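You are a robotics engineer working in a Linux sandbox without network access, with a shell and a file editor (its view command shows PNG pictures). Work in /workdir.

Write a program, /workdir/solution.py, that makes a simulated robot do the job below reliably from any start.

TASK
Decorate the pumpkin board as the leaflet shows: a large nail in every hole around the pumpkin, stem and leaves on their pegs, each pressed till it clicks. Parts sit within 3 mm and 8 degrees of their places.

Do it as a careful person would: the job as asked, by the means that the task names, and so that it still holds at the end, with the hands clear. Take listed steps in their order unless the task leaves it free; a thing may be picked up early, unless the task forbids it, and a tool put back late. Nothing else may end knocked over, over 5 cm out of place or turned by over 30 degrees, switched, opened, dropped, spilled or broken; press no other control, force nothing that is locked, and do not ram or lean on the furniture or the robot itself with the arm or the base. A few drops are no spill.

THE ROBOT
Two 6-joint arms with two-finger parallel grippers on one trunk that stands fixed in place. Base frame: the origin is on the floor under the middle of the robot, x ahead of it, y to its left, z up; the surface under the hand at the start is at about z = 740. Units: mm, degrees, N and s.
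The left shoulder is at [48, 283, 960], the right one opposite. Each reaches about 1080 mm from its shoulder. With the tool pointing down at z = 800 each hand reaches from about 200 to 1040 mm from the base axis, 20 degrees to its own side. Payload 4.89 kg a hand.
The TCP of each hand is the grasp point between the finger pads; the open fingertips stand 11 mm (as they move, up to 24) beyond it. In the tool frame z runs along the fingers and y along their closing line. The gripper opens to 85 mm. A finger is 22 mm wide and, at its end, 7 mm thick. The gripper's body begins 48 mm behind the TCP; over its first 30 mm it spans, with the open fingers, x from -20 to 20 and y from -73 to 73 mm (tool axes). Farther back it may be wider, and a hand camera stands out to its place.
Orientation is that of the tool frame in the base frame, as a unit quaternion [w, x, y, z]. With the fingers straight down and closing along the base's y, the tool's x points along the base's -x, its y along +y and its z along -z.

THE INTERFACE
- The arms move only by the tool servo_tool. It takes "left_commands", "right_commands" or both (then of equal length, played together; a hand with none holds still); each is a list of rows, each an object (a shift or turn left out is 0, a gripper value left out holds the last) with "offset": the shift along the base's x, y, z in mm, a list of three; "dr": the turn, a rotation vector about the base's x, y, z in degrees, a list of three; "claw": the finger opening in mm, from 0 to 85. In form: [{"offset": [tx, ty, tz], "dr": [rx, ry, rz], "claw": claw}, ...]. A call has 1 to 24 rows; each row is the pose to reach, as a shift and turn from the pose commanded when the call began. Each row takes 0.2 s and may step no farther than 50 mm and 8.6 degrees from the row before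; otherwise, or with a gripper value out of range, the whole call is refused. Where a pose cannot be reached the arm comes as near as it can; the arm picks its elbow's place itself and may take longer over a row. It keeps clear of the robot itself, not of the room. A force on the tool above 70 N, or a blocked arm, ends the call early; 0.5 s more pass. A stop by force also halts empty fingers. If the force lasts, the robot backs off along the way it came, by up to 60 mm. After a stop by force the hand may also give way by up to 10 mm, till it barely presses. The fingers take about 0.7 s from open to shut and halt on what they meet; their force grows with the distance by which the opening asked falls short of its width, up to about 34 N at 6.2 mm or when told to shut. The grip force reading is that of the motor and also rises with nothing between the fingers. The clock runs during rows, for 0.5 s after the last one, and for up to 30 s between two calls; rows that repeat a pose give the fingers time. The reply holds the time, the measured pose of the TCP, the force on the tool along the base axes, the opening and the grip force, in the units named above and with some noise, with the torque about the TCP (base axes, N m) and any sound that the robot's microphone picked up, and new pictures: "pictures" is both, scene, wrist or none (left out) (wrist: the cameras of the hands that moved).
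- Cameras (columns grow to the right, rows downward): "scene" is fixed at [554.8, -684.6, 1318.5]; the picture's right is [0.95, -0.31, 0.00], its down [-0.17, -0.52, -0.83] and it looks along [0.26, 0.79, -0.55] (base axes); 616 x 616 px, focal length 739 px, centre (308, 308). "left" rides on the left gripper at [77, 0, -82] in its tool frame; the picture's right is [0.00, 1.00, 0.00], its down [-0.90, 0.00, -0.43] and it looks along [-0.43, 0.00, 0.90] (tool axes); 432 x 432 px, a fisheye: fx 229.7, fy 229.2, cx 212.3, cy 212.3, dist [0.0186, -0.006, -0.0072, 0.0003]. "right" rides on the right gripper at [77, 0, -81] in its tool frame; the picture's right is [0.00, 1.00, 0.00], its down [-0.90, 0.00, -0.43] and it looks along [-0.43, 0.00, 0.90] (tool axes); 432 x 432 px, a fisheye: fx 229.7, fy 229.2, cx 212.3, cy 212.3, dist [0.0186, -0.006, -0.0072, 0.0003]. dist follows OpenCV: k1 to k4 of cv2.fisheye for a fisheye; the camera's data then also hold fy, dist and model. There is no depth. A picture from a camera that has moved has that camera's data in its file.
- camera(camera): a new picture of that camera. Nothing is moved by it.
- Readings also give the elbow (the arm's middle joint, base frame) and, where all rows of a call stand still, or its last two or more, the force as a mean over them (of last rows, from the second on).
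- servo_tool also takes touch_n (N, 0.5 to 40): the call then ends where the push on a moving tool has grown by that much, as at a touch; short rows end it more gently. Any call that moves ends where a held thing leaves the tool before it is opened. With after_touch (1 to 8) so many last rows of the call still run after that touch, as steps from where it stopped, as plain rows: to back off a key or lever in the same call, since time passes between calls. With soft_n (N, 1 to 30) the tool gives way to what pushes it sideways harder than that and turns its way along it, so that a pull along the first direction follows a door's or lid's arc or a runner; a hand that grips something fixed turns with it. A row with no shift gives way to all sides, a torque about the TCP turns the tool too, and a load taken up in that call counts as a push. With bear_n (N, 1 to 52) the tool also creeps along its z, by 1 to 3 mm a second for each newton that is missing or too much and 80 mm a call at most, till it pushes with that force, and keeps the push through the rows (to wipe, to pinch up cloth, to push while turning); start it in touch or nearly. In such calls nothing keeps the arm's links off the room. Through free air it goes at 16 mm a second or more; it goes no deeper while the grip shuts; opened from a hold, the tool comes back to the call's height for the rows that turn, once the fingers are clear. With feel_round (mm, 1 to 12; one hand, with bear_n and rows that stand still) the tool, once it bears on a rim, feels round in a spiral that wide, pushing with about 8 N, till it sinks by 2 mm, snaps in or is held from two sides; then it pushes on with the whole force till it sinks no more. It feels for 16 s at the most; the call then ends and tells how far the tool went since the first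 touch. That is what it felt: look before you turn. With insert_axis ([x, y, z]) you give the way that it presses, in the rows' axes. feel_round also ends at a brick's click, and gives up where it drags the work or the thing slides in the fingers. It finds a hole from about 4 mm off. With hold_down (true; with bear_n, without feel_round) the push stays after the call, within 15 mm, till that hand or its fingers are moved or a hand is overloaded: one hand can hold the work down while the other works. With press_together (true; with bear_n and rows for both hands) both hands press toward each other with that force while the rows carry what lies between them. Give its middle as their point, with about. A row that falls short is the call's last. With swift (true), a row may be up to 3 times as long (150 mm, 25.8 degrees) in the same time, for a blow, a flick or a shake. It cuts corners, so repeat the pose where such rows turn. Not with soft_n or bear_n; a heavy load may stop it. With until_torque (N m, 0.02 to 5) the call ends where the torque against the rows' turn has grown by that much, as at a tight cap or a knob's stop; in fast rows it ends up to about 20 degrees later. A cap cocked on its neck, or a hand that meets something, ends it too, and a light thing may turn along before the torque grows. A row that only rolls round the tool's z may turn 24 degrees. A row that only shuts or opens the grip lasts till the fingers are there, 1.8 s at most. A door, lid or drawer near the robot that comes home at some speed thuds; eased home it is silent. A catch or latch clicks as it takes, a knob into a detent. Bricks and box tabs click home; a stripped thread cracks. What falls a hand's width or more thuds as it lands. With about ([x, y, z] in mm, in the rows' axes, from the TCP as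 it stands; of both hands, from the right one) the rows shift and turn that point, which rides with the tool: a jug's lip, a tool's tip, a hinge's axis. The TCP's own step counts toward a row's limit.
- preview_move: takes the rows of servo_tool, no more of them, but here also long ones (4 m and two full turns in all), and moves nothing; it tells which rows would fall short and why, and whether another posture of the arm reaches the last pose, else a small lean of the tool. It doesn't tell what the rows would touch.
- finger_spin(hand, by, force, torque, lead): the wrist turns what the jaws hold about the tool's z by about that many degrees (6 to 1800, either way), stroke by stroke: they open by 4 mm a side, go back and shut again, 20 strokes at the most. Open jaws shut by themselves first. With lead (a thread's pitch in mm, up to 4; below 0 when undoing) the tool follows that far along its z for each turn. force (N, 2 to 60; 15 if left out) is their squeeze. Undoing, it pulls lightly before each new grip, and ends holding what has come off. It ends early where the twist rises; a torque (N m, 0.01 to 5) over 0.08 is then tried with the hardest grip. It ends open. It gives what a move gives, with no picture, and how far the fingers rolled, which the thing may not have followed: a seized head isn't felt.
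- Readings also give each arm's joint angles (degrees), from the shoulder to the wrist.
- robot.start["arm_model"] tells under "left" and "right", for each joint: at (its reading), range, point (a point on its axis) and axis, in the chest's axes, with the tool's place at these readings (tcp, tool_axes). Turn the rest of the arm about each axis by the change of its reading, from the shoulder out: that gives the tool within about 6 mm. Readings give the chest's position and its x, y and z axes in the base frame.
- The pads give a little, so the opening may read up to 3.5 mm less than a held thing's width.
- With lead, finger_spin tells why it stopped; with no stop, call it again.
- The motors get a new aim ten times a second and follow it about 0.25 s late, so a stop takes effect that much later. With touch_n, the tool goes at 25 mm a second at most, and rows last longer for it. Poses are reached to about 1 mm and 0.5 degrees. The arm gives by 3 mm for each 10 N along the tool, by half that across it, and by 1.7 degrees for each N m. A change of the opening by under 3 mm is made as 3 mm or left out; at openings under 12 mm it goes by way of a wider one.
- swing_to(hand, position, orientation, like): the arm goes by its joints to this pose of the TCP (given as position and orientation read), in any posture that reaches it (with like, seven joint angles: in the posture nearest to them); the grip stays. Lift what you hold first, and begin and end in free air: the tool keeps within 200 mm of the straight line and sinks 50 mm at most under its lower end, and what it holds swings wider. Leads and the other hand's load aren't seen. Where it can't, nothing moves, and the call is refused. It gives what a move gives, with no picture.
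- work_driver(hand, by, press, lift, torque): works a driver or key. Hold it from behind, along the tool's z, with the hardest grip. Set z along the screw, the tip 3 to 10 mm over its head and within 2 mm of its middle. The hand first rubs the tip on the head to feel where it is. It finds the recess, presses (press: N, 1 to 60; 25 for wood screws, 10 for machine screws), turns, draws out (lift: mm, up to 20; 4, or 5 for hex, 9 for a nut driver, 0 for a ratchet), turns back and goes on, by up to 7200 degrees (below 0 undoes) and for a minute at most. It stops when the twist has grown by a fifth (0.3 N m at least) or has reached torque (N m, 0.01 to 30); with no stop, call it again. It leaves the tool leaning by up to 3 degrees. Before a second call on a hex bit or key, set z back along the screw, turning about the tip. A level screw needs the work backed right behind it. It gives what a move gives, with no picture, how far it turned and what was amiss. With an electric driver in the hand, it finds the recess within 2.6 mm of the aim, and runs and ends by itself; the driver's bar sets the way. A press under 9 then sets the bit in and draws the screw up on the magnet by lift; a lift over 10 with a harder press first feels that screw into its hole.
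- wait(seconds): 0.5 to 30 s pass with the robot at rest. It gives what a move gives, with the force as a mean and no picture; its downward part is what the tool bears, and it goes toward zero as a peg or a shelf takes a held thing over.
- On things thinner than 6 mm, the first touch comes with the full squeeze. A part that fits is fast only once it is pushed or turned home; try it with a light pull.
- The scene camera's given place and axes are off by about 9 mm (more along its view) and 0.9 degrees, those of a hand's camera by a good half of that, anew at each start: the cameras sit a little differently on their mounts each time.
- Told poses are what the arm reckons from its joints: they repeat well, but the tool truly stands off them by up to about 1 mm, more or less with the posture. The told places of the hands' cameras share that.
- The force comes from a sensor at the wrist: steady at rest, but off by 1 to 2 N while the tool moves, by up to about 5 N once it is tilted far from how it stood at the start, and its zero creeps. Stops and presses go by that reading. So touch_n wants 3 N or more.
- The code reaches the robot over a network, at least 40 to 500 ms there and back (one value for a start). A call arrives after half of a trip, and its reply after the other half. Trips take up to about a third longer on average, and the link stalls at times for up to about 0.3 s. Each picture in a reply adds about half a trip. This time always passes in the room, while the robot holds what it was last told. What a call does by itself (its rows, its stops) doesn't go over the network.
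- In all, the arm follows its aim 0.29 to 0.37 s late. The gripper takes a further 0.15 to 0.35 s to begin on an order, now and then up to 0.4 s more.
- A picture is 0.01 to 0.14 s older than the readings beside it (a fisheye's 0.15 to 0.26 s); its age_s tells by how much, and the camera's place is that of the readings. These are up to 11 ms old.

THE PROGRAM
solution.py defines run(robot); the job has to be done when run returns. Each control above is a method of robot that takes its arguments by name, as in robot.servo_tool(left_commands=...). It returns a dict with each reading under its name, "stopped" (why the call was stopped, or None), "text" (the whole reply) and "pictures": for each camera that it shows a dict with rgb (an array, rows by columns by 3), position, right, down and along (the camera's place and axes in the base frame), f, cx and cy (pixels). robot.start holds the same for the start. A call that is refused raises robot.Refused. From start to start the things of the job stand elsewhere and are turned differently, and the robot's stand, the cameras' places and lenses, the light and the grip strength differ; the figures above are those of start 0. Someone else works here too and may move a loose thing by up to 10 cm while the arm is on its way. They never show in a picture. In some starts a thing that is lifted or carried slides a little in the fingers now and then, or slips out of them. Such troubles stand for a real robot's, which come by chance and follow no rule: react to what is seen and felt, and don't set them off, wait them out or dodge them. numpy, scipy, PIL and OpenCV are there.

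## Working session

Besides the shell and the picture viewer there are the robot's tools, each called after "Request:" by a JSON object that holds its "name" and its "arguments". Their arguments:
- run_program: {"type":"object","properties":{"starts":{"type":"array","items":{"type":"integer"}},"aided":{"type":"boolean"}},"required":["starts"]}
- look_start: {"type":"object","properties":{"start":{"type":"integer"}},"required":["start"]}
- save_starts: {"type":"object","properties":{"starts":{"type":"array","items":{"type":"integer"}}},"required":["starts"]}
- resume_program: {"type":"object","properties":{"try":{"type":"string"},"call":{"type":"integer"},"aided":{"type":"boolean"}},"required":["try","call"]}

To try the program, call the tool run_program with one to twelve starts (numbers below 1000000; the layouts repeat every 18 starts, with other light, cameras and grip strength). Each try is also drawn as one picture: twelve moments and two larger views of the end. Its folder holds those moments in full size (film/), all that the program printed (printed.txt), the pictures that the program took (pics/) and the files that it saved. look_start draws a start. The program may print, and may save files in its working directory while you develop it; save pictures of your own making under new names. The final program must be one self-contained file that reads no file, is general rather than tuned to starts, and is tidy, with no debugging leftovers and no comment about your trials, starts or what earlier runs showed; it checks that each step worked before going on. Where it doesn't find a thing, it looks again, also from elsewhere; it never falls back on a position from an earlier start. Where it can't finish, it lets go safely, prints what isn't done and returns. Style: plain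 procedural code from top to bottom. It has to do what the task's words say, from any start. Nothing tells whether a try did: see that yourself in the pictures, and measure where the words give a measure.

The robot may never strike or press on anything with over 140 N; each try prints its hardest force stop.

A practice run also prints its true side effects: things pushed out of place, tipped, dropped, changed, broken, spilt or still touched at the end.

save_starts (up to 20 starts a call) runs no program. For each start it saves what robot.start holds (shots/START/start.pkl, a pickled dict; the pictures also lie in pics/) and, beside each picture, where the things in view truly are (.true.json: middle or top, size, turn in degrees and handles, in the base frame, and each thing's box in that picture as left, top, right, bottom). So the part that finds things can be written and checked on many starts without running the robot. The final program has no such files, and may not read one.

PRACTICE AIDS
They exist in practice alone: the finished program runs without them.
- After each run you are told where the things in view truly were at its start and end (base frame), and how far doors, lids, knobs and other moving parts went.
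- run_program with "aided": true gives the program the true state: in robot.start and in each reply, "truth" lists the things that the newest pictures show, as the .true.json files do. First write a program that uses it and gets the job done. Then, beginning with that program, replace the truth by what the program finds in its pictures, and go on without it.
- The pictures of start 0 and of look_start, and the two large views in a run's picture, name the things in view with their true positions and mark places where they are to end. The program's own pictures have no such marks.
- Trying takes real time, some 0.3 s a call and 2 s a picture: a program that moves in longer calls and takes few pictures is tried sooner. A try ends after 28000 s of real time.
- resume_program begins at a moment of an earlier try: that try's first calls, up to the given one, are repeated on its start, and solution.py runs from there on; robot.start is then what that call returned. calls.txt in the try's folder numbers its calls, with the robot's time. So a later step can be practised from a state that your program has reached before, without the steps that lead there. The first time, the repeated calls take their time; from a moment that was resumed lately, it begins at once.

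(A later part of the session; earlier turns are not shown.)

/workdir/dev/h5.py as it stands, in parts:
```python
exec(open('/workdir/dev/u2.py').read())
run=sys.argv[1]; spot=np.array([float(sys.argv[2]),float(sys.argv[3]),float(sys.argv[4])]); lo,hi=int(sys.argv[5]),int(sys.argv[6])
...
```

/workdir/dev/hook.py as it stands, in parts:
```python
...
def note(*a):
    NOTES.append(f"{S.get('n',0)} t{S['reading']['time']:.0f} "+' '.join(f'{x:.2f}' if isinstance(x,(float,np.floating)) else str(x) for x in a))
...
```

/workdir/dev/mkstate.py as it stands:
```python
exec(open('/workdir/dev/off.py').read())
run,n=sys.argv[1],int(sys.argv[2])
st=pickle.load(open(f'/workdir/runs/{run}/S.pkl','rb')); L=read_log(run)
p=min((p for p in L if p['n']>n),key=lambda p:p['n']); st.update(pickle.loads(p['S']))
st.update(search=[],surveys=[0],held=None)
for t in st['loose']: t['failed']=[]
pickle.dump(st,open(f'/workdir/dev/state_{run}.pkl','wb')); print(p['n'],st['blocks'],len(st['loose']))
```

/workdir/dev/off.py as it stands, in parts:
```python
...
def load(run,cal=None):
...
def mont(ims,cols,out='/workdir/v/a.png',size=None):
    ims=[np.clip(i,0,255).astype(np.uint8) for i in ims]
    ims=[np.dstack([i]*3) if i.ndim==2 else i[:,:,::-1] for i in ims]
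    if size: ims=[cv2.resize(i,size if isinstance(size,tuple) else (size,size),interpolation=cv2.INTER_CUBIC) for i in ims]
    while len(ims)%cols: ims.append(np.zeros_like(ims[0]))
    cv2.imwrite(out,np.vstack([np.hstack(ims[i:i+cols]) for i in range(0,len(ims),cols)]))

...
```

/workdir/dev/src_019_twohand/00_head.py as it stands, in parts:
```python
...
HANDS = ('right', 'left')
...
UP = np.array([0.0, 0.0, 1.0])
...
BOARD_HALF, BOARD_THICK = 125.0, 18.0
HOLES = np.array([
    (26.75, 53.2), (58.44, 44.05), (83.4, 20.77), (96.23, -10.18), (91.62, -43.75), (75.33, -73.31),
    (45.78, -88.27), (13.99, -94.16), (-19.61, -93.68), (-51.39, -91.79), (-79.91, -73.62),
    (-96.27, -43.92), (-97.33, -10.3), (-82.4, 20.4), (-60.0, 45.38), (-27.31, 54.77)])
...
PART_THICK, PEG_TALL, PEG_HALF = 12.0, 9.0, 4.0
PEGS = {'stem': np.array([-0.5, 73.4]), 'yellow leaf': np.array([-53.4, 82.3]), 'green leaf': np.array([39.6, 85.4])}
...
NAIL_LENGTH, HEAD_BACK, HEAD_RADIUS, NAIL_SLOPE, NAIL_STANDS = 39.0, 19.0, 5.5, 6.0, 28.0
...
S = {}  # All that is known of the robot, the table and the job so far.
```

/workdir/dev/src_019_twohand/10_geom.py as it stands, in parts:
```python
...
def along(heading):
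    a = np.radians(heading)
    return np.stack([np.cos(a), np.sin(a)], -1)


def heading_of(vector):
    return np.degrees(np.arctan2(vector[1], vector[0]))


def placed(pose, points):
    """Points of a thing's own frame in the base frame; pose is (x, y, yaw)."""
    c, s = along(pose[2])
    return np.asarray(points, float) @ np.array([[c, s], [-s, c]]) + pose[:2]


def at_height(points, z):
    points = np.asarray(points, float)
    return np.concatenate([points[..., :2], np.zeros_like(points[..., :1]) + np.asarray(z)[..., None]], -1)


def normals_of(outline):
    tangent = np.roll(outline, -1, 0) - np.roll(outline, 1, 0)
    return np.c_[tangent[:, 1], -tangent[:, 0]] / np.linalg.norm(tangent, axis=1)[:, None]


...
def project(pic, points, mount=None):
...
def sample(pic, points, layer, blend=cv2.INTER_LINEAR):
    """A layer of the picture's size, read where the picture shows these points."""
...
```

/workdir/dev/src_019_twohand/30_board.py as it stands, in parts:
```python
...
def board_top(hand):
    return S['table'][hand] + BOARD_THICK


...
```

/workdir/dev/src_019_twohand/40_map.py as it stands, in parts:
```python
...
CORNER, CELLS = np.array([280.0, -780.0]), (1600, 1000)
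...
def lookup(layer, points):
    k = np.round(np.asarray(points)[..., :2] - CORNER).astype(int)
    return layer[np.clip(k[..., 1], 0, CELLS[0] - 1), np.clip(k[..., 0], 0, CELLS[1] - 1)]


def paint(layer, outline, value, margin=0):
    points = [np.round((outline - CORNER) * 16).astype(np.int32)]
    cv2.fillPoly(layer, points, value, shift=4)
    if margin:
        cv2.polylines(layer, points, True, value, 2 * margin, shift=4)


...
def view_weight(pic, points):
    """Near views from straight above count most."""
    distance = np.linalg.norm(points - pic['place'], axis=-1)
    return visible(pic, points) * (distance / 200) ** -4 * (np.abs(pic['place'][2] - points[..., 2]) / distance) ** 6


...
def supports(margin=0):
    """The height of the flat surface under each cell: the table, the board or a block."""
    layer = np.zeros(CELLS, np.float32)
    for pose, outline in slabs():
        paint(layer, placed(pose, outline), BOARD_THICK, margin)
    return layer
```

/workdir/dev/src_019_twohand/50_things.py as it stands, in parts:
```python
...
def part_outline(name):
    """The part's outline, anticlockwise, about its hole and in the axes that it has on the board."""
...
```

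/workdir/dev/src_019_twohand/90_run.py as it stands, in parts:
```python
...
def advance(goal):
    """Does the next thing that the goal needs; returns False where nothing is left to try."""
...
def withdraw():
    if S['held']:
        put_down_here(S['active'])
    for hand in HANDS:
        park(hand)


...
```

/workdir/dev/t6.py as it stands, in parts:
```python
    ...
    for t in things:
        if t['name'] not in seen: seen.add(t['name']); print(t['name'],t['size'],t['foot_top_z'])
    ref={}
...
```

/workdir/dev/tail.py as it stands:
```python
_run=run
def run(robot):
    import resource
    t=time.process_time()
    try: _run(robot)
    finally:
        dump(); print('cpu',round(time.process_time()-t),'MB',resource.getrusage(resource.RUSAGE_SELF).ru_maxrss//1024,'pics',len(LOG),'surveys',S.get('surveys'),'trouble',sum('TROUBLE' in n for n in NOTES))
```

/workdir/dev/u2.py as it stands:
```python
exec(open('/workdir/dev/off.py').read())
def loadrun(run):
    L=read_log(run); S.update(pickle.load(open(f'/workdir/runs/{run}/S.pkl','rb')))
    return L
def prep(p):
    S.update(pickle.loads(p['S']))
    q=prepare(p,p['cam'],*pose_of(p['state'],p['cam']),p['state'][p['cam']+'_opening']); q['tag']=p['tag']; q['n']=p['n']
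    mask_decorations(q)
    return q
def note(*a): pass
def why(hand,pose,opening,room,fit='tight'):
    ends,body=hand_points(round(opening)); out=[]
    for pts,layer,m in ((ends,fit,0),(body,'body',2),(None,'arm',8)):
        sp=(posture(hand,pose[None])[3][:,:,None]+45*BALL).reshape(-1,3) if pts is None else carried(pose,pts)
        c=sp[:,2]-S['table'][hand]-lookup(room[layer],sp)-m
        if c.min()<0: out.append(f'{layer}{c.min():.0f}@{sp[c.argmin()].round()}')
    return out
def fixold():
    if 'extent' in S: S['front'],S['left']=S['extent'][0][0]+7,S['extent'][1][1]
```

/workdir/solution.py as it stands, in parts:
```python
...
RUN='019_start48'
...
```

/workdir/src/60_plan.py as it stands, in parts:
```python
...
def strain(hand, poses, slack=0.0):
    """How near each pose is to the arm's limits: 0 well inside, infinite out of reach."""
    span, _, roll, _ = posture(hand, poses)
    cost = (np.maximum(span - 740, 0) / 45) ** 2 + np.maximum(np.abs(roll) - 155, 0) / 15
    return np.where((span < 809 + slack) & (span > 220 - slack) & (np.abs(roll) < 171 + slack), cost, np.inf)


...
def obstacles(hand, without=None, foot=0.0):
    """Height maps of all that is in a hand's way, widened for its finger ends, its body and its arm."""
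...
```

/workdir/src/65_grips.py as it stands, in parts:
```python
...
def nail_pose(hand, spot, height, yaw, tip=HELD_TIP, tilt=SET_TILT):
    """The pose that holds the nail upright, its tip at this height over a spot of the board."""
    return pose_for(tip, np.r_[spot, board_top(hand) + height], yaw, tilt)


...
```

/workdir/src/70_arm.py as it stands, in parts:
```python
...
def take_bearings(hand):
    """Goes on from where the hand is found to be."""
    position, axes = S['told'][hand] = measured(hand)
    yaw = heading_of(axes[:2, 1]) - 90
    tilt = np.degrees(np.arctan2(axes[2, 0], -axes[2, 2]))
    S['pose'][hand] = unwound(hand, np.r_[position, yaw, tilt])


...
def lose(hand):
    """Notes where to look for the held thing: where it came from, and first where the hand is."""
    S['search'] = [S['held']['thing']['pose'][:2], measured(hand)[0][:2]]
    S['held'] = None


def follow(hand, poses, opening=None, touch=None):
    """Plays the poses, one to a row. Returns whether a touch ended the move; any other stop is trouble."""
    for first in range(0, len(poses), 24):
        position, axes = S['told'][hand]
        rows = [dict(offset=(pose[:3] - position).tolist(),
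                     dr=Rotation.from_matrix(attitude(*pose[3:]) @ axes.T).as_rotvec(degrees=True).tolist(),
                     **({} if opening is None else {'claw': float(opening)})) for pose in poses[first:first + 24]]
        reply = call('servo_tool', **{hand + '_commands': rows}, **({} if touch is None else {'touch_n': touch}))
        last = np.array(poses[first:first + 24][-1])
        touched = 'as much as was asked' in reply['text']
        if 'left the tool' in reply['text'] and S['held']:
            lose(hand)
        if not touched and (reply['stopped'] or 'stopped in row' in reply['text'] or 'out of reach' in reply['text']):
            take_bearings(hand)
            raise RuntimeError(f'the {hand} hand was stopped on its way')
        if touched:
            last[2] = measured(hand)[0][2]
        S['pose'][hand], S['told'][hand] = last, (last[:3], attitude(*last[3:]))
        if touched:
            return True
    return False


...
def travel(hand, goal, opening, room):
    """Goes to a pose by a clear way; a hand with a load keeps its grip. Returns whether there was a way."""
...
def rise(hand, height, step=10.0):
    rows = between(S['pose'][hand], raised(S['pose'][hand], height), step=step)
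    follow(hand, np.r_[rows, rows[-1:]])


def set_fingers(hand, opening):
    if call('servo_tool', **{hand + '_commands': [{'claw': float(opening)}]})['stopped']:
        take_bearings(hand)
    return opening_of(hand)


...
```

Request:
{"name": "resume_program", "arguments": {"try": "019_start48", "call": 115, "aided": true}}

```text
start 48: the program ran to its end; ended at 730 s after 212 calls; force stops 0; side effects: none; picture: runs/023_start48/film.png
truly, at the start (base frame, mm): drilled pumpkin board middle [810.0, 25.0, 753.0], turned -90.0 degrees; large nail middle [639.0, -70.0, 743.0], turned -88.0 degrees; large nail middle [635.0, 232.0, 743.0], turned 88.0 degrees; large nail middle [817.0, 308.0, 743.0], turned 94.0 degrees; large nail middle [516.0, 193.0, 743.0], turned -143.0 degrees; large nail middle [635.0, 138.0, 743.0], turned 154.0 degrees; large nail middle [720.0, 248.0, 767.0], turned 66.0 degrees; large nail middle [792.0, 368.0, 743.0], turned 136.0 degrees; large nail middle [526.0, -12.0, 743.0], turned -146.0 degrees; large nail middle [676.0, -259.0, 743.0], turned -98.0 degrees; large nail middle [627.0, -178.0, 743.0], turned 156.0 degrees; large nail middle [545.0, -235.0, 743.0], turned 161.0 degrees; large nail middle [612.0, 20.0, 743.0], turned 138.0 degrees; curly stem middle [903.0, -204.0, 746.0], turned 75.0 degrees; thick green leaf middle [898.0, 204.0, 746.0], turned -87.0 degrees; thick yellow leaf middle [593.0, 84.0, 746.0], turned 1.0 degrees
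truly, at the end (base frame, mm): drilled pumpkin board middle [810.0, 25.0, 753.0], turned -90.0 degrees; large nail middle [639.0, -70.0, 743.0], turned -88.0 degrees; large nail middle [635.0, 232.0, 743.0], turned 88.0 degrees; large nail middle [817.0, 308.0, 743.0], turned 94.0 degrees; large nail middle [516.0, 193.0, 743.0], turned -143.0 degrees; large nail middle [635.0, 138.0, 743.0], turned 154.0 degrees; large nail middle [720.0, 248.0, 767.0], turned 66.0 degrees; large nail middle [792.0, 368.0, 743.0], turned 136.0 degrees; large nail middle [574.0, 90.0, 772.0], turned -145.0 degrees; large nail middle [676.0, -259.0, 743.0], turned -98.0 degrees; large nail middle [860.0, -132.0, 743.0], turned 99.0 degrees; large nail middle [766.0, -68.0, 766.0], turned 46.0 degrees; large nail middle [545.0, -235.0, 743.0], turned 161.0 degrees; large nail middle [721.0, -22.0, 766.0], turned 144.0 degrees; curly stem middle [903.0, -204.0, 746.0], turned 75.0 degrees; thick green leaf middle [898.0, 204.0, 746.0], turned -87.0 degrees
477 t250 look nail [ 627.58 -178.43  224.09] 1.04 -> (array([ 627.6 , -177.06,  223.21]), 0.86, 0.49)
481 t261 take right shank 60 0 [-9.9   0.   22.46] touched True 0.72 [-0.69 -0.29  0.39]
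483 t264 width 3.10 36.10
488 t282 UPENDED 0.74
490 t287 search [769.58   4.13]
501 t303 doubt None
511 t344 look nail [732.38 165.45 180.47] 0.32 -> None
511 t344 doubt None
517 t353 look nail [834.38 119.13  84.  ] 0.30 -> None
517 t353 GOAL 4 left stalk -15 False
523 t366 doubt None
530 t377 look nail [769.58   4.13   0.  ] 0.90 -> (array([768.58,   4.13,   0.  ]), 0.9, 1.0)
534 t389 take left stalk -15 0 [ 6.21  0.   42.54] touched False 0.00 [-0.17 -0.23 -0.47]
536 t392 width 2.70 36.40
540 t406 laid [540. 300.  40.] -0.50 2.70
542 t410 GOAL 4 left head 50.00 True
548 t421 look nail [540. 300.  40.] 1.00 -> (array([551.56, 299.11,  36.4 ]), 1.0, 0.51)
552 t431 take left head 50.00 180 [-7.3  0.  20.6] touched True 0.77 [-0.14 -0.05  0.5 ]
554 t434 width 10.50 41.60
566 t465 pushed 12.20 [ 0.47 -0.01] True [-0.3, -0.2, 15.8]
575 t485 look nail [526.55 -12.07 282.17] 1.02 -> (array([525.73, -11.24, 281.22]), 0.78, 0.48)
579 t494 take right shank 60 0 [-9.9   0.   22.46] touched True 0.52 [-0.09 -0.16  0.19]
581 t498 width 3.10 36.20
584 t508 UPENDED 12.24
586 t512 search [575.  90.]
604 t552 look nail [612.63  19.84 205.53] 1.08 -> (array([613.66,  20.6 , 205.18]), 0.77, 0.43)
608 t562 take left shank 60 0 [-9.9   0.   22.46] touched True 0.56 [0.12 0.18 0.23]
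610 t565 width 3.10 36.20
615 t583 UPENDED -1.12
617 t587 search [709.1  108.86]
628 t601 GOAL 6 left stalk -15 False
633 t616 doubt None
640 t629 look nail [708.1  108.86   0.  ] 0.90 -> (array([708.1 , 108.86,   0.  ]), 0.9, 1.0)
645 t644 take left stalk -15 0 [ 6.21  0.   42.54] touched False 0.00 [ 0.61 -0.56  0.33]
647 t647 width 2.70 36.90
651 t660 laid [540. 300.  40.] -0.50 2.70
653 t665 GOAL 6 left head 50.00 True
659 t676 look nail [540. 300.  40.] 1.00 -> (array([546.49, 305.22,  41.02]), 0.8, 0.36)
663 t686 take left head 50.00 180 [-7.3  0.  20.6] touched True 0.77 [0.11 0.33 0.5 ]
665 t689 width 10.50 41.30
677 t719 pushed 12.20 [ 0.51 -0.06] True [-1.2, -0.2, 2.4]
cpu 45 MB 223 pics 45 surveys [0] trouble 0
```

```bash
cd /workdir && grep -n "pushed" runs/021_start35/notes.txt | sed -n '10,12p' | cut -c1-60; grep -A2 "pushed" runs/021_start35/notes.txt | grep GOAL | sed -n '9,12p'; grep -A2 "pushed" runs/021_start21/notes.txt | grep GOAL | sed -n '9,12p'
cat > dev/tail_hard.py <<'E'
def run(robot):
    S.update(pickle.load(open(f'/workdir/dev/state_{RUN}.pkl','rb')))
    S.update(robot=robot, reading=robot.start)
    for hand in HANDS: take_bearings(hand)
    global set_nail, survey
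    RNG=np.random.default_rng(SEED); drops=[]
    goal=len(S['set'])-3
    def survey(): raise KeyError
    def set_nail(hand,hole):
        if len(drops)>=COUNT: raise KeyError
        for _ in range(30):
            kind=RNG.choice(['edge','edge','part','ring'])
            if kind=='edge': at,h=placed(np.r_[0,0,90*RNG.integers(4)],(RNG.uniform(-120,120),125+RNG.uniform(-9,9))),34
            elif kind=='part':
                name=RNG.choice(list(PEGS)); at,h=PEGS[name]+part_outline(name).mean(0)+RNG.uniform(-18,18,2),36
            else: at,h=HOLES[RNG.integers(goal)]+RNG.uniform(-14,14,2),40
            spot=placed(S['board'],at)
            poses=np.array([nail_pose(hand,spot,h,yaw) for yaw in range(-180,180,20)]); c=strain(hand,poses)+RNG.uniform(0,1,len(poses))
            if c.min()<3 and travel(hand,poses[c.argmin()],None,obstacles(hand)): break
        drops.append(spot); set_fingers(hand,20); note('FORCED DROP',kind,spot,at); lose(hand); rise(hand,25)
        raise RuntimeError('forced')
    for _ in range(140):
        try:
            if not advance(goal): break
        except RuntimeError as trouble: note('TROUBLE',repr(trouble))
        except KeyError: break
    withdraw()
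E
```

```text
107:428 t962 pushed 12.30 [ 0.53 -0.05] True [-0.8, -2.8, 15
120:470 t1053 pushed 12.20 [1.   0.27] True [1.1, -1.2, 1.0]
128:496 t1114 pushed 12.40 [0.34 0.51] True [0.3, -3.5, 13.8
430 t966 GOAL 7 right shank 0 False
472 t1057 GOAL 8 right head 50.00 True
498 t1118 GOAL 9 right shank 0 False
541 t1211 GOAL 10 left shank 0 False
502 t1096 GOAL 6 left shank 0 False
545 t1189 GOAL 7 right shank 20 False
590 t1294 GOAL 8 right shank 10 False
634 t1391 GOAL 9 left head 50.00 True
```

```bash
cd /workdir && python3 dev/mkstate.py 021_start35 430 && (cat src/[0-9]*.py dev/hook.py; echo "RUN='021_start35'; SEED=1; COUNT=18"; cat dev/tail_hard.py dev/tail.py) > solution.py; python3 -m py_compile solution.py
```

```text
433 [array([759.49, 229.32,  -0.04]), array([ 760.26, -179.73,   -0.19])] 23
```

Request:
{"name": "resume_program", "arguments": {"try": "021_start35", "call": 430, "aided": true}}

```text
start 35: the program ran to its end; ended at 3118 s after 978 calls; force stops 0; side effects: none; picture: runs/024_start35/film.png
truly, at the start (base frame, mm): drilled pumpkin board middle [810.0, 25.0, 753.0], turned -90.0 degrees; large nail middle [736.0, 353.0, 743.0], turned 20.0 degrees; large nail middle [588.0, 20.0, 743.0], turned 93.0 degrees; large nail middle [786.0, 330.0, 743.0], turned 175.0 degrees; large nail middle [612.0, 207.0, 743.0], turned 82.0 degrees; large nail middle [691.0, 184.0, 743.0], turned 86.0 degrees; large nail middle [878.0, 312.0, 743.0], turned 176.0 degrees; large nail middle [1018.0, 305.0, 743.0], turned -60.0 degrees; large nail middle [598.0, 274.0, 743.0], turned 82.0 degrees; large nail middle [887.0, -220.0, 743.0], turned 101.0 degrees; large nail middle [642.0, -166.0, 743.0], turned 37.0 degrees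; large nail middle [617.0, -28.0, 743.0], turned 97.0 degrees; large nail middle [760.0, -252.0, 743.0], turned -114.0 degrees; large nail middle [894.0, -144.0, 743.0], turned -95.0 degrees; large nail middle [616.0, -110.0, 743.0], turned -133.0 degrees; large nail middle [584.0, 110.0, 743.0], turned -147.0 degrees
truly, at the end (base frame, mm): drilled pumpkin board middle [810.0, 25.0, 753.0], turned -90.0 degrees; large nail middle [736.0, 353.0, 743.0], turned 20.0 degrees; large nail middle [800.0, -72.0, 766.0], turned 164.0 degrees; large nail middle [687.0, -79.0, 760.0], turned 91.0 degrees; large nail middle [674.0, 97.0, 752.0], turned 60.0 degrees; large nail middle [831.0, -60.0, 766.0], turned 145.0 degrees; large nail middle [917.0, 109.0, 767.0], turned -134.0 degrees; large nail middle [1018.0, 305.0, 743.0], turned -60.0 degrees; large nail middle [581.0, 140.0, 743.0], turned 138.0 degrees; large nail middle [864.0, -26.0, 761.0], turned 174.0 degrees; large nail middle [721.0, -22.0, 766.0], turned -156.0 degrees; large nail middle [854.0, -35.0, 766.0], turned -165.0 degrees; large nail middle [915.0, -3.0, 767.0], turned -175.0 degrees; large nail middle [863.0, -3.0, 766.0], turned -145.0 degrees; large nail middle [766.0, -68.0, 766.0], turned -146.0 degrees; large nail middle [736.0, -51.0, 766.0], turned -145.0 degrees
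cpu 281 MB 219 pics 251 surveys [0] trouble 19
```

```bash
cd /workdir && cat > dev/h6.py <<'E'
exec(open('/workdir/dev/u2.py').read())
import re
run=sys.argv[1]; L=loadrun(run)
N=open(f'/workdir/runs/{run}/notes.txt').read().split('\n')
ev=[(int(l.split()[0]),l) for l in N if 'FORCED' in l or 'left the tool' in l]
known=[]
def nails(ps):
    out=[]
    for p in ps:
        for t in p['truth'] or []:
            if t['name']=='large nail' and not any(np.linalg.norm(np.subtract(t['centre'],u['centre']))<3 for u in out): out.append(t)
    return out
cases=[]
for i,(n,l) in enumerate(ev):
    nxt=ev[i+1][0] if i+1<len(ev) else 10**6
    before=nails([p for p in L if p['n']<n]); ps=[p for p in L if p['n']>n and p['n']<nxt]
    after=[t for t in nails(ps[:5]) if not any(np.linalg.norm(np.subtract(t['centre'],u['centre']))<3 for u in before)]
    print(n,l.split()[4],[ (t['centre'],placed(np.r_[0,0,-S['board'][2]],np.array(t['centre'][:2])-S['board'][:2]).round().tolist(),t.get('tilt'),t.get('foot_top_z')) for t in after])
    for m in [x for x in N if x and n<int(x.split()[0])<nxt and re.search('look nail|take|no plan|cannot|search|width',x)][:int(sys.argv[2])]: print('      ',m[:130])
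E
python3 dev/h6.py 024_start35 3
```

```text
805 edge [([699.0, 113.0, 761.0], [-89.0, -110.0], 84, [752.0, 770.0])]
       806 t1038 search [688.3 115.2]
       831 t1088 look nail [699.8  113.61 116.  ] 0.60 -> (array([701.5 , 113.31, 112.  ]), 0.64, 0.36)
       836 t1108 take right head 50.00 180 [-7.3  0.  20.6] touched True -0.37 [ 0.33 -0.42 -0.65]
841 edge [([830.0, 139.0, 761.0], [-115.0, 20.0], 84, [753.0, 770.0])]
       842 t1122 search [797.1 142. ]
       861 t1166 look nail [830.36 139.03 144.  ] 0.70 -> (array([831.01, 139.59, 156.  ]), 0.74, 0.46)
       865 t1177 take left shank 0 0 [ 0.    0.   21.06] touched True -0.15 [ 0.35  0.23 -0.52]
889 edge [([667.0, -33.0, 743.0], [57.0, -142.0], 84, [734.0, 752.0])]
       890 t1237 search [661.  -39.1]
       907 t1267 look nail [665.72 -34.13  26.29] 0.90 -> (array([666.99, -34.1 ,  25.24]), 0.95, 0.42)
       911 t1278 take left head 50.00 180 [-7.3  0.  20.6] touched True -0.22 [ 0.22 -0.37 -0.49]
917 edge [([660.0, 116.0, 743.0], [-92.0, -149.0], 84, [735.0, 752.0])]
       918 t1294 search [670.6 105.2]
       935 t1324 look nail [659.61 114.82 316.61] 1.05 -> (array([659.97, 114.13, 316.95]), 1.01, 0.56)
       939 t1335 take left head 50.00 180 [-7.3  0.  20.6] touched True -0.42 [ 0.12  0.13 -0.69]
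945 ring [([741.0, -18.0, 761.0], [42.0, -68.0], 84, [753.0, 770.0])]
       946 t1353 search [735.5 -24.1]
       963 t1384 look nail [740.29 -18.71 279.8 ] 0.84 -> (array([740.31, -17.86, 280.12]), 0.79, 0.51)
       967 t1394 take left faces 0 90 [ 5.    0.   26.18] touched False -1.50 [ 0.1  -0.42 -1.44]
990 edge [([837.0, 173.0, 743.0], [-149.0, 27.0], 84, [733.0, 753.0])]
       991 t1454 search [806.6 154.4]
       1007 t1484 look nail [836.88 172.4  292.88] 0.73 -> (array([836.93, 172.53, 292.34]), 0.67, 0.45)
       1011 t1495 take left shank 0 0 [ 0.    0.   21.06] touched True 0.25 [ 0.01  0.3  -0.12]
1035 edge [([969.0, 59.0, 743.0], [-36.0, 160.0], 84, [735.0, 752.0])]
       1036 t1555 search [916.5  83.3]
       1055 t1600 look nail [968.16  58.06  69.13] 0.90 -> (array([968.56,  58.58,  69.7 ]), 0.86, 0.34)
       1059 t1610 take left faces -20 270 [ 0.    0.   26.18] touched False -1.50 [ 0.03  0.34 -1.66]
1081 ring [([712.0, -35.0, 761.0], [59.0, -97.0], 84, [753.0, 770.0])]
       1082 t1662 search [728.2 -34.6]
       1098 t1687 look nail [712.37 -34.9  320.  ] 0.65 -> (array([712.31, -34.05, 320.  ]), 0.54, 0.49)
       1102 t1697 take left faces 10 270 [ 5.    0.   26.18] touched False -1.50 [-0.16 -0.11 -1.37]
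1124 ring [([864.0, -26.0, 761.0], [49.0, 55.0], 84, [751.0, 771.0])]
       1125 t1750 search [856.8 -31.1]
       1136 t1765 no plan [863.45 -27.38 256.7 ] 0.56
       1141 t1784 look nail [611.73 206.3   13.21] 0.96 -> (array([612.4 , 206.23,  12.32]), 1.03, 0.58)
1150 edge [([684.0, 98.0, 759.0], [-74.0, -125.0], 77, [748.0, 771.0])]
       1151 t1807 search [695.5 109.2]
       1162 t1820 search [612.4  206.23]
       1172 t1839 no plan [863.45 -27.38 256.7 ] 0.56
1230 part [([915.0, -3.0, 767.0], [26.0, 106.0], 64, [751.0, 783.0])]
       1231 t1972 search [888.2   4.4]
       1243 t1998 search [579.51 -98.77]
       1263 t2045 look nail [1004.49  223.49  207.75] 0.45 -> None
1397 part [([917.0, 109.0, 767.0], [-86.0, 108.0], 64, [751.0, 783.0])]
       1398 t2340 search [908.6 110.3]
       1410 t2364 search [580.38 160.46]
       1426 t2396 look nail [925.46 114.37 132.  ] 0.32 -> (array([920.58, 118.4 , 120.  ]), 0.33, 0.24)
1450 edge [([799.0, 170.0, 743.0], [-146.0, -11.0], 84, [734.0, 752.0])]
       1451 t2457 search [837.7 148.6]
       1462 t2472 no plan [864.24 -25.88 256.35] 0.59
       1467 t2488 look nail [798.14 168.89 157.16] 0.78 -> (array([798.4 , 168.37, 157.06]), 0.78, 0.54)
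1496 edge [([834.0, -122.0, 743.0], [146.0, 26.0], 84, [733.0, 753.0])]
       1497 t2565 search [811.3 -88. ]
       1508 t2581 no plan [864.24 -25.88 256.35] 0.59
       1514 t2604 look nail [ 833.   -122.76   52.97] 0.66 -> (array([ 834.04, -121.56,   53.23]), 0.73, 0.69)
1542 edge [([653.0, 140.0, 743.0], [-115.0, -157.0], 84, [735.0, 752.0]), ([674.0, 97.0, 752.0], [-73.0, -135.0], 54, [734.0, 770.0])]
       1543 t2672 search [678.3 116.3]
       1554 t2687 no plan [864.24 -25.88 256.35] 0.59
       1559 t2701 look nail [652.33 140.07  16.36] 0.72 -> (array([653.78, 140.78,  16.33]), 0.95, 0.66)
1569 ring [([751.0, -44.0, 761.0], [68.0, -58.0], 84, [752.0, 770.0])]
       1570 t2731 search [719.8  -8.5]
       1588 t2765 look nail [732.86 -73.83 268.  ] 0.34 -> None
       1594 t2773 look nail [ 693.8 -137.5    0. ] 0.32 -> None
1607 in [([756.0, -33.0, 761.0], [57.0, -53.0], 84, [752.0, 770.0])]
       1618 t2818 no plan [864.24 -25.88 256.35] 0.59
       1623 t2836 look nail [756.59 -32.96 184.8 ] 0.90 -> (array([756.84, -32.85, 184.24]), 0.7, 0.37)
       1627 t2846 take right shank 0 180 [ 0.    0.   21.06] touched True 0.09 [ 0.06  0.03 -0.27]
1650 edge [([687.0, -79.0, 760.0], [103.0, -121.0], 80, [750.0, 770.0])]
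       1651 t2902 search [686.3 -80.9]
       1662 t2915 search [579.76 -98.68]
       1672 t2933 no plan [864.24 -25.88 256.35] 0.59
1703 edge [([647.0, 76.0, 743.0], [-51.0, -162.0], 84, [733.0, 753.0])]
       1704 t3015 search [683.3  38.9]
       1715 t3029 no plan [864.24 -25.88 256.35] 0.59
       1720 t3045 look nail [646.14  75.54 120.03] 1.05 -> (array([646.32,  75.17, 119.42]), 0.97, 0.7)
```

```bash
cd /workdir && cat > dev/h7.py <<'E'
exec(open('/workdir/dev/u2.py').read())
L=loadrun('024_start35'); ims=[]
for n,spot in ((1124,(864,-26,761)),(1150,(684,98,759)),(1230,(915,-3,767)),(1397,(917,109,767)),(1542,(674,97,752)),(1650,(687,-79,760))):
    for p in [p for p in L if p['n']>n][:5]:
        q=prep(p); u,v=project(q,np.array(spot,float)); im=cv2.getRectSubPix(q['rgb'],(100,100),(float(u),float(v))); ims.append(cv2.resize(im,(240,240),interpolation=cv2.INTER_CUBIC))
mont(ims,5)
E
python3 dev/h7.py
```

```text
(no output)
```

View /workdir/v/a.png

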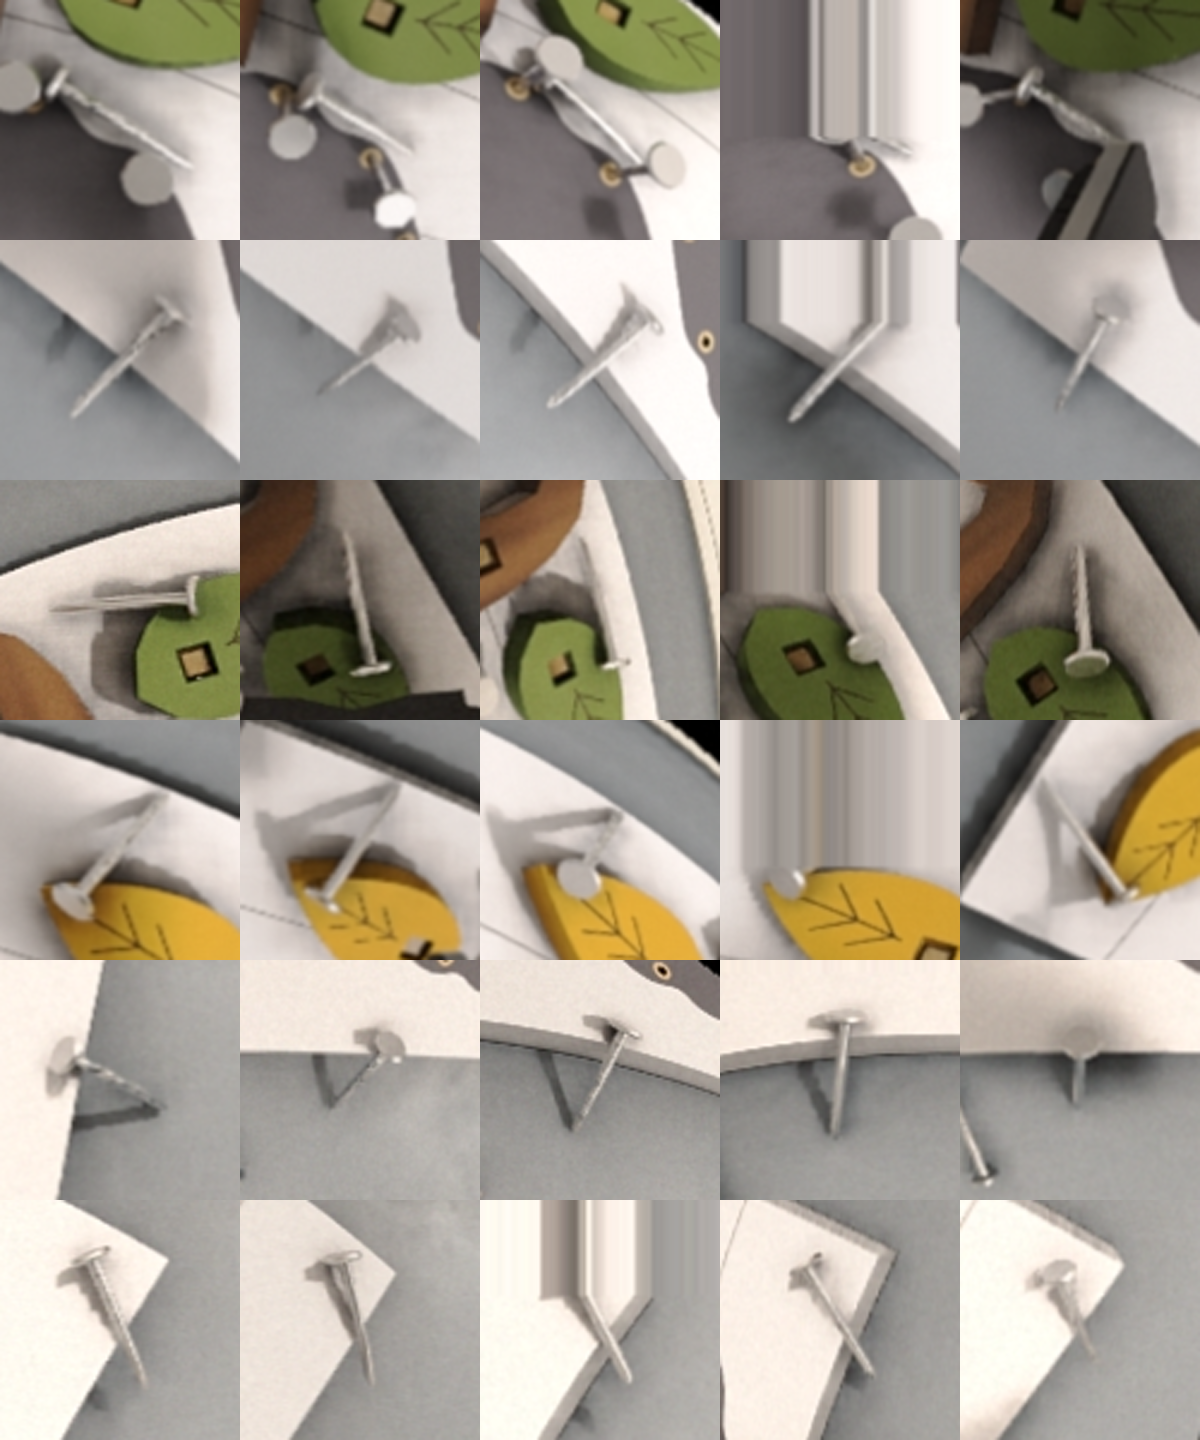

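```bash
cd /workdir && cp -r src dev/src_024 && cat > dev/prop.py <<'E'
def part_tops(margin):
    """The height of the set parts over the board at each cell, this far inside their outlines."""
    layer = np.zeros(CELLS, np.float32)
    for name in set(S['set']) & set(PEGS):
        paint(layer, placed(S['board'], PEGS[name] + part_outline(name) - margin * normals_of(part_outline(name))), PART_THICK)
    return layer


def axis_points(nails, lengths):
    """Points at these lengths from the heads of nails given as rows of (x, y, height, heading, rise)."""
    flat, up = along(nails[:, 4]).T
    return nails[:, None, :3] + np.c_[flat[:, None] * along(nails[:, 3]), up][:, None] * np.asarray(lengths)[:, None]


def edge_layer(pic):
    """The picture's edges as cosine and sine of twice their heading, and how colourless it is."""
    down, right = np.gradient(cv2.GaussianBlur(np.log(pic['grey'] + 25), (0, 0), 0.7))
    xx, xy, yy = (cv2.GaussianBlur(a, (0, 0), 1.4) for a in (right * right, right * down, down * down))
    warmth = np.abs(pic['hue'] - S['table hue'][pic['hand']]).sum(-1)
    return np.dstack([(yy - xx) / (xx + yy + EPS ** 2), -2 * xy / (xx + yy + EPS ** 2),
                      np.clip(1.5 - warmth / 0.25, 0, 1), pic['clear']]).astype(np.float32)

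EPS=0.015
def shank_scores(views, nails, parts):
    """How well the views show a shank along each axis, and nothing beyond its ends."""
    points = axis_points(nails, np.r_[np.linspace(5, 35, 8), -9, 48])
    on_part = lookup(parts, points) > 0
    total, seen = 0, 0
    for pic, layer in views:
        spots = points + S['table'][pic['hand']] * UP
        ends = project(pic, spots[:, -2:])
        doubled = along(2 * heading_of((ends[:, 1] - ends[:, 0]).T))
        found = sample(pic, spots, layer)
        clear = (found[..., 3] > 0.9) & ~on_part
        total += clear * (found[..., :2] * doubled[:, None]).sum(-1) + on_part * found[..., 2]
        seen += clear | on_part
    shown = total / np.maximum(seen, 0.6 * len(views))
    halves = np.array([shown[:, :4].mean(1), shown[:, 4:8].mean(1)])
    return 0.5 * (halves.min(0) + halves.mean(0)) - 0.4 * np.maximum(shown[:, 8:].max(1), 0)


def propped_nails(pics, middle, half=50):
    """Nails near a spot that lie across a step, or on a part."""
    ground, parts, rng = supports() + part_tops(0), part_tops(3), np.random.default_rng(0)
    nails = rng.uniform([-half, -half, 0, 0, 0], [half, half, 0, 360, 0], (150000, 5)) + np.r_[middle, 0, 0, 0]
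    lengths = np.arange(0, 37, 3.0)
    under = lookup(ground, axis_points(nails, lengths))
    nails[:, 2] = under[:, 0] + 5.0
    rises = np.degrees(np.arctan2(under[:, 1:] + 1.3 - nails[:, 2:3], lengths[1:]))
    nails[:, 4] = rises.max(1)
    nails = nails[((np.abs(nails[:, 4] + NAIL_SLOPE) > 2) | (under[:, 0] > BOARD_THICK)) & (nails[:, 4] < 60)]
    near = sorted(pics, key=lambda pic: -view_weight(pic, at_height(middle, board_top(pic['hand']))))[:6]
    if len(nails) < 100 or len(near) < 2:
        return []
    views = [(pic, edge_layer(pic)) for pic in near]
    nails = nails[np.argsort(-shank_scores(views, nails, parts))[:30]]
    for spread in (1.0, 1.0, 0.6, 0.6, 0.3):
        tries = nails[:, None] + spread * rng.normal(0, [1.5, 1.5, 1.5, 3, 3], (len(nails), 120, 5))
        scores = shank_scores(views, tries.reshape(-1, 5), parts).reshape(len(nails), -1)
        nails = tries[np.arange(len(nails)), scores.argmax(1)]
    scores=scores.max(1); k=np.argsort(-scores)
    return [(nails[i],axis_points(nails[i][None],[HEAD_BACK])[0,0],scores[i]) for i in k]
E
cat > dev/h8.py <<'E'
exec(open('/workdir/dev/u2.py').read()); exec(open('/workdir/dev/prop.py').read())
L=loadrun('024_start35')
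for n,spot in ((805,(699,113,761)),(841,(830,139,761)),(1150,(684,98,759)),(1230,(915,-3,767)),(1397,(917,109,767)),(1542,(674,97,752)),(1650,(687,-79,760))):
    pics=[prep(p) for p in [p for p in L if p['n']>n][:5]]; t=time.time()
    r=propped_nails(pics,np.array(spot[:2])+np.array([12.,-9]))
    out=[]
    for a,m,s in r:
        if all(np.linalg.norm(m-o[1])>10 for o in out): out.append((a,m,s))
    print(n,f'{time.time()-t:.1f}s',[((m+[0,0,740]-spot).round(1).tolist(),a[3:].round().tolist(),round(float(s),2)) for a,m,s in out[:3]])
E
python3 dev/h8.py
```

```text
805 0.5s [([6.6, 36.6, -4.5], [176.0, 0.0], 0.97), ([58.4, 36.6, -0.4], [360.0, 36.0], 0.86), ([-14.0, 13.6, -5.7], [97.0, -6.0], 0.83)]
841 0.4s [([31.2, 10.0, -8.8], [185.0, 24.0], 0.88), ([14.4, 10.4, -1.2], [183.0, -24.0], 0.82), ([20.6, 12.4, -9.6], [175.0, -35.0], 0.76)]
1150 0.4s [([0.7, 25.4, -0.7], [90.0, -3.0], 0.97), ([-3.1, -0.9, -0.9], [2.0, 20.0], 0.85), ([0.2, -30.9, -2.0], [271.0, 27.0], 0.81)]
1230 0.6s [([19.1, -79.4, -11.1], [279.0, -2.0], 0.86), ([19.0, -62.5, -8.8], [280.0, 1.0], 0.82), ([22.1, -8.7, -12.7], [287.0, -6.0], 0.79)]
1397 0.6s [([16.6, 19.5, -9.8], [87.0, -2.0], 0.96), ([-7.4, 38.8, -10.7], [5.0, -5.0], 0.96), ([23.0, 16.6, -20.2], [253.0, 17.0], 0.78)]
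1542 0.4s [([11.1, 28.3, 5.2], [90.0, -2.0], 0.97), ([9.9, -34.3, 2.6], [270.0, 30.0], 0.84)]
1650 0.4s [([17.3, -20.1, -3.1], [183.0, -6.0], 0.92), ([25.9, -65.7, -9.0], [353.0, 17.0], 0.86), ([0.0, 0.6, 0.0], [143.0, -16.0], 0.8)]
```

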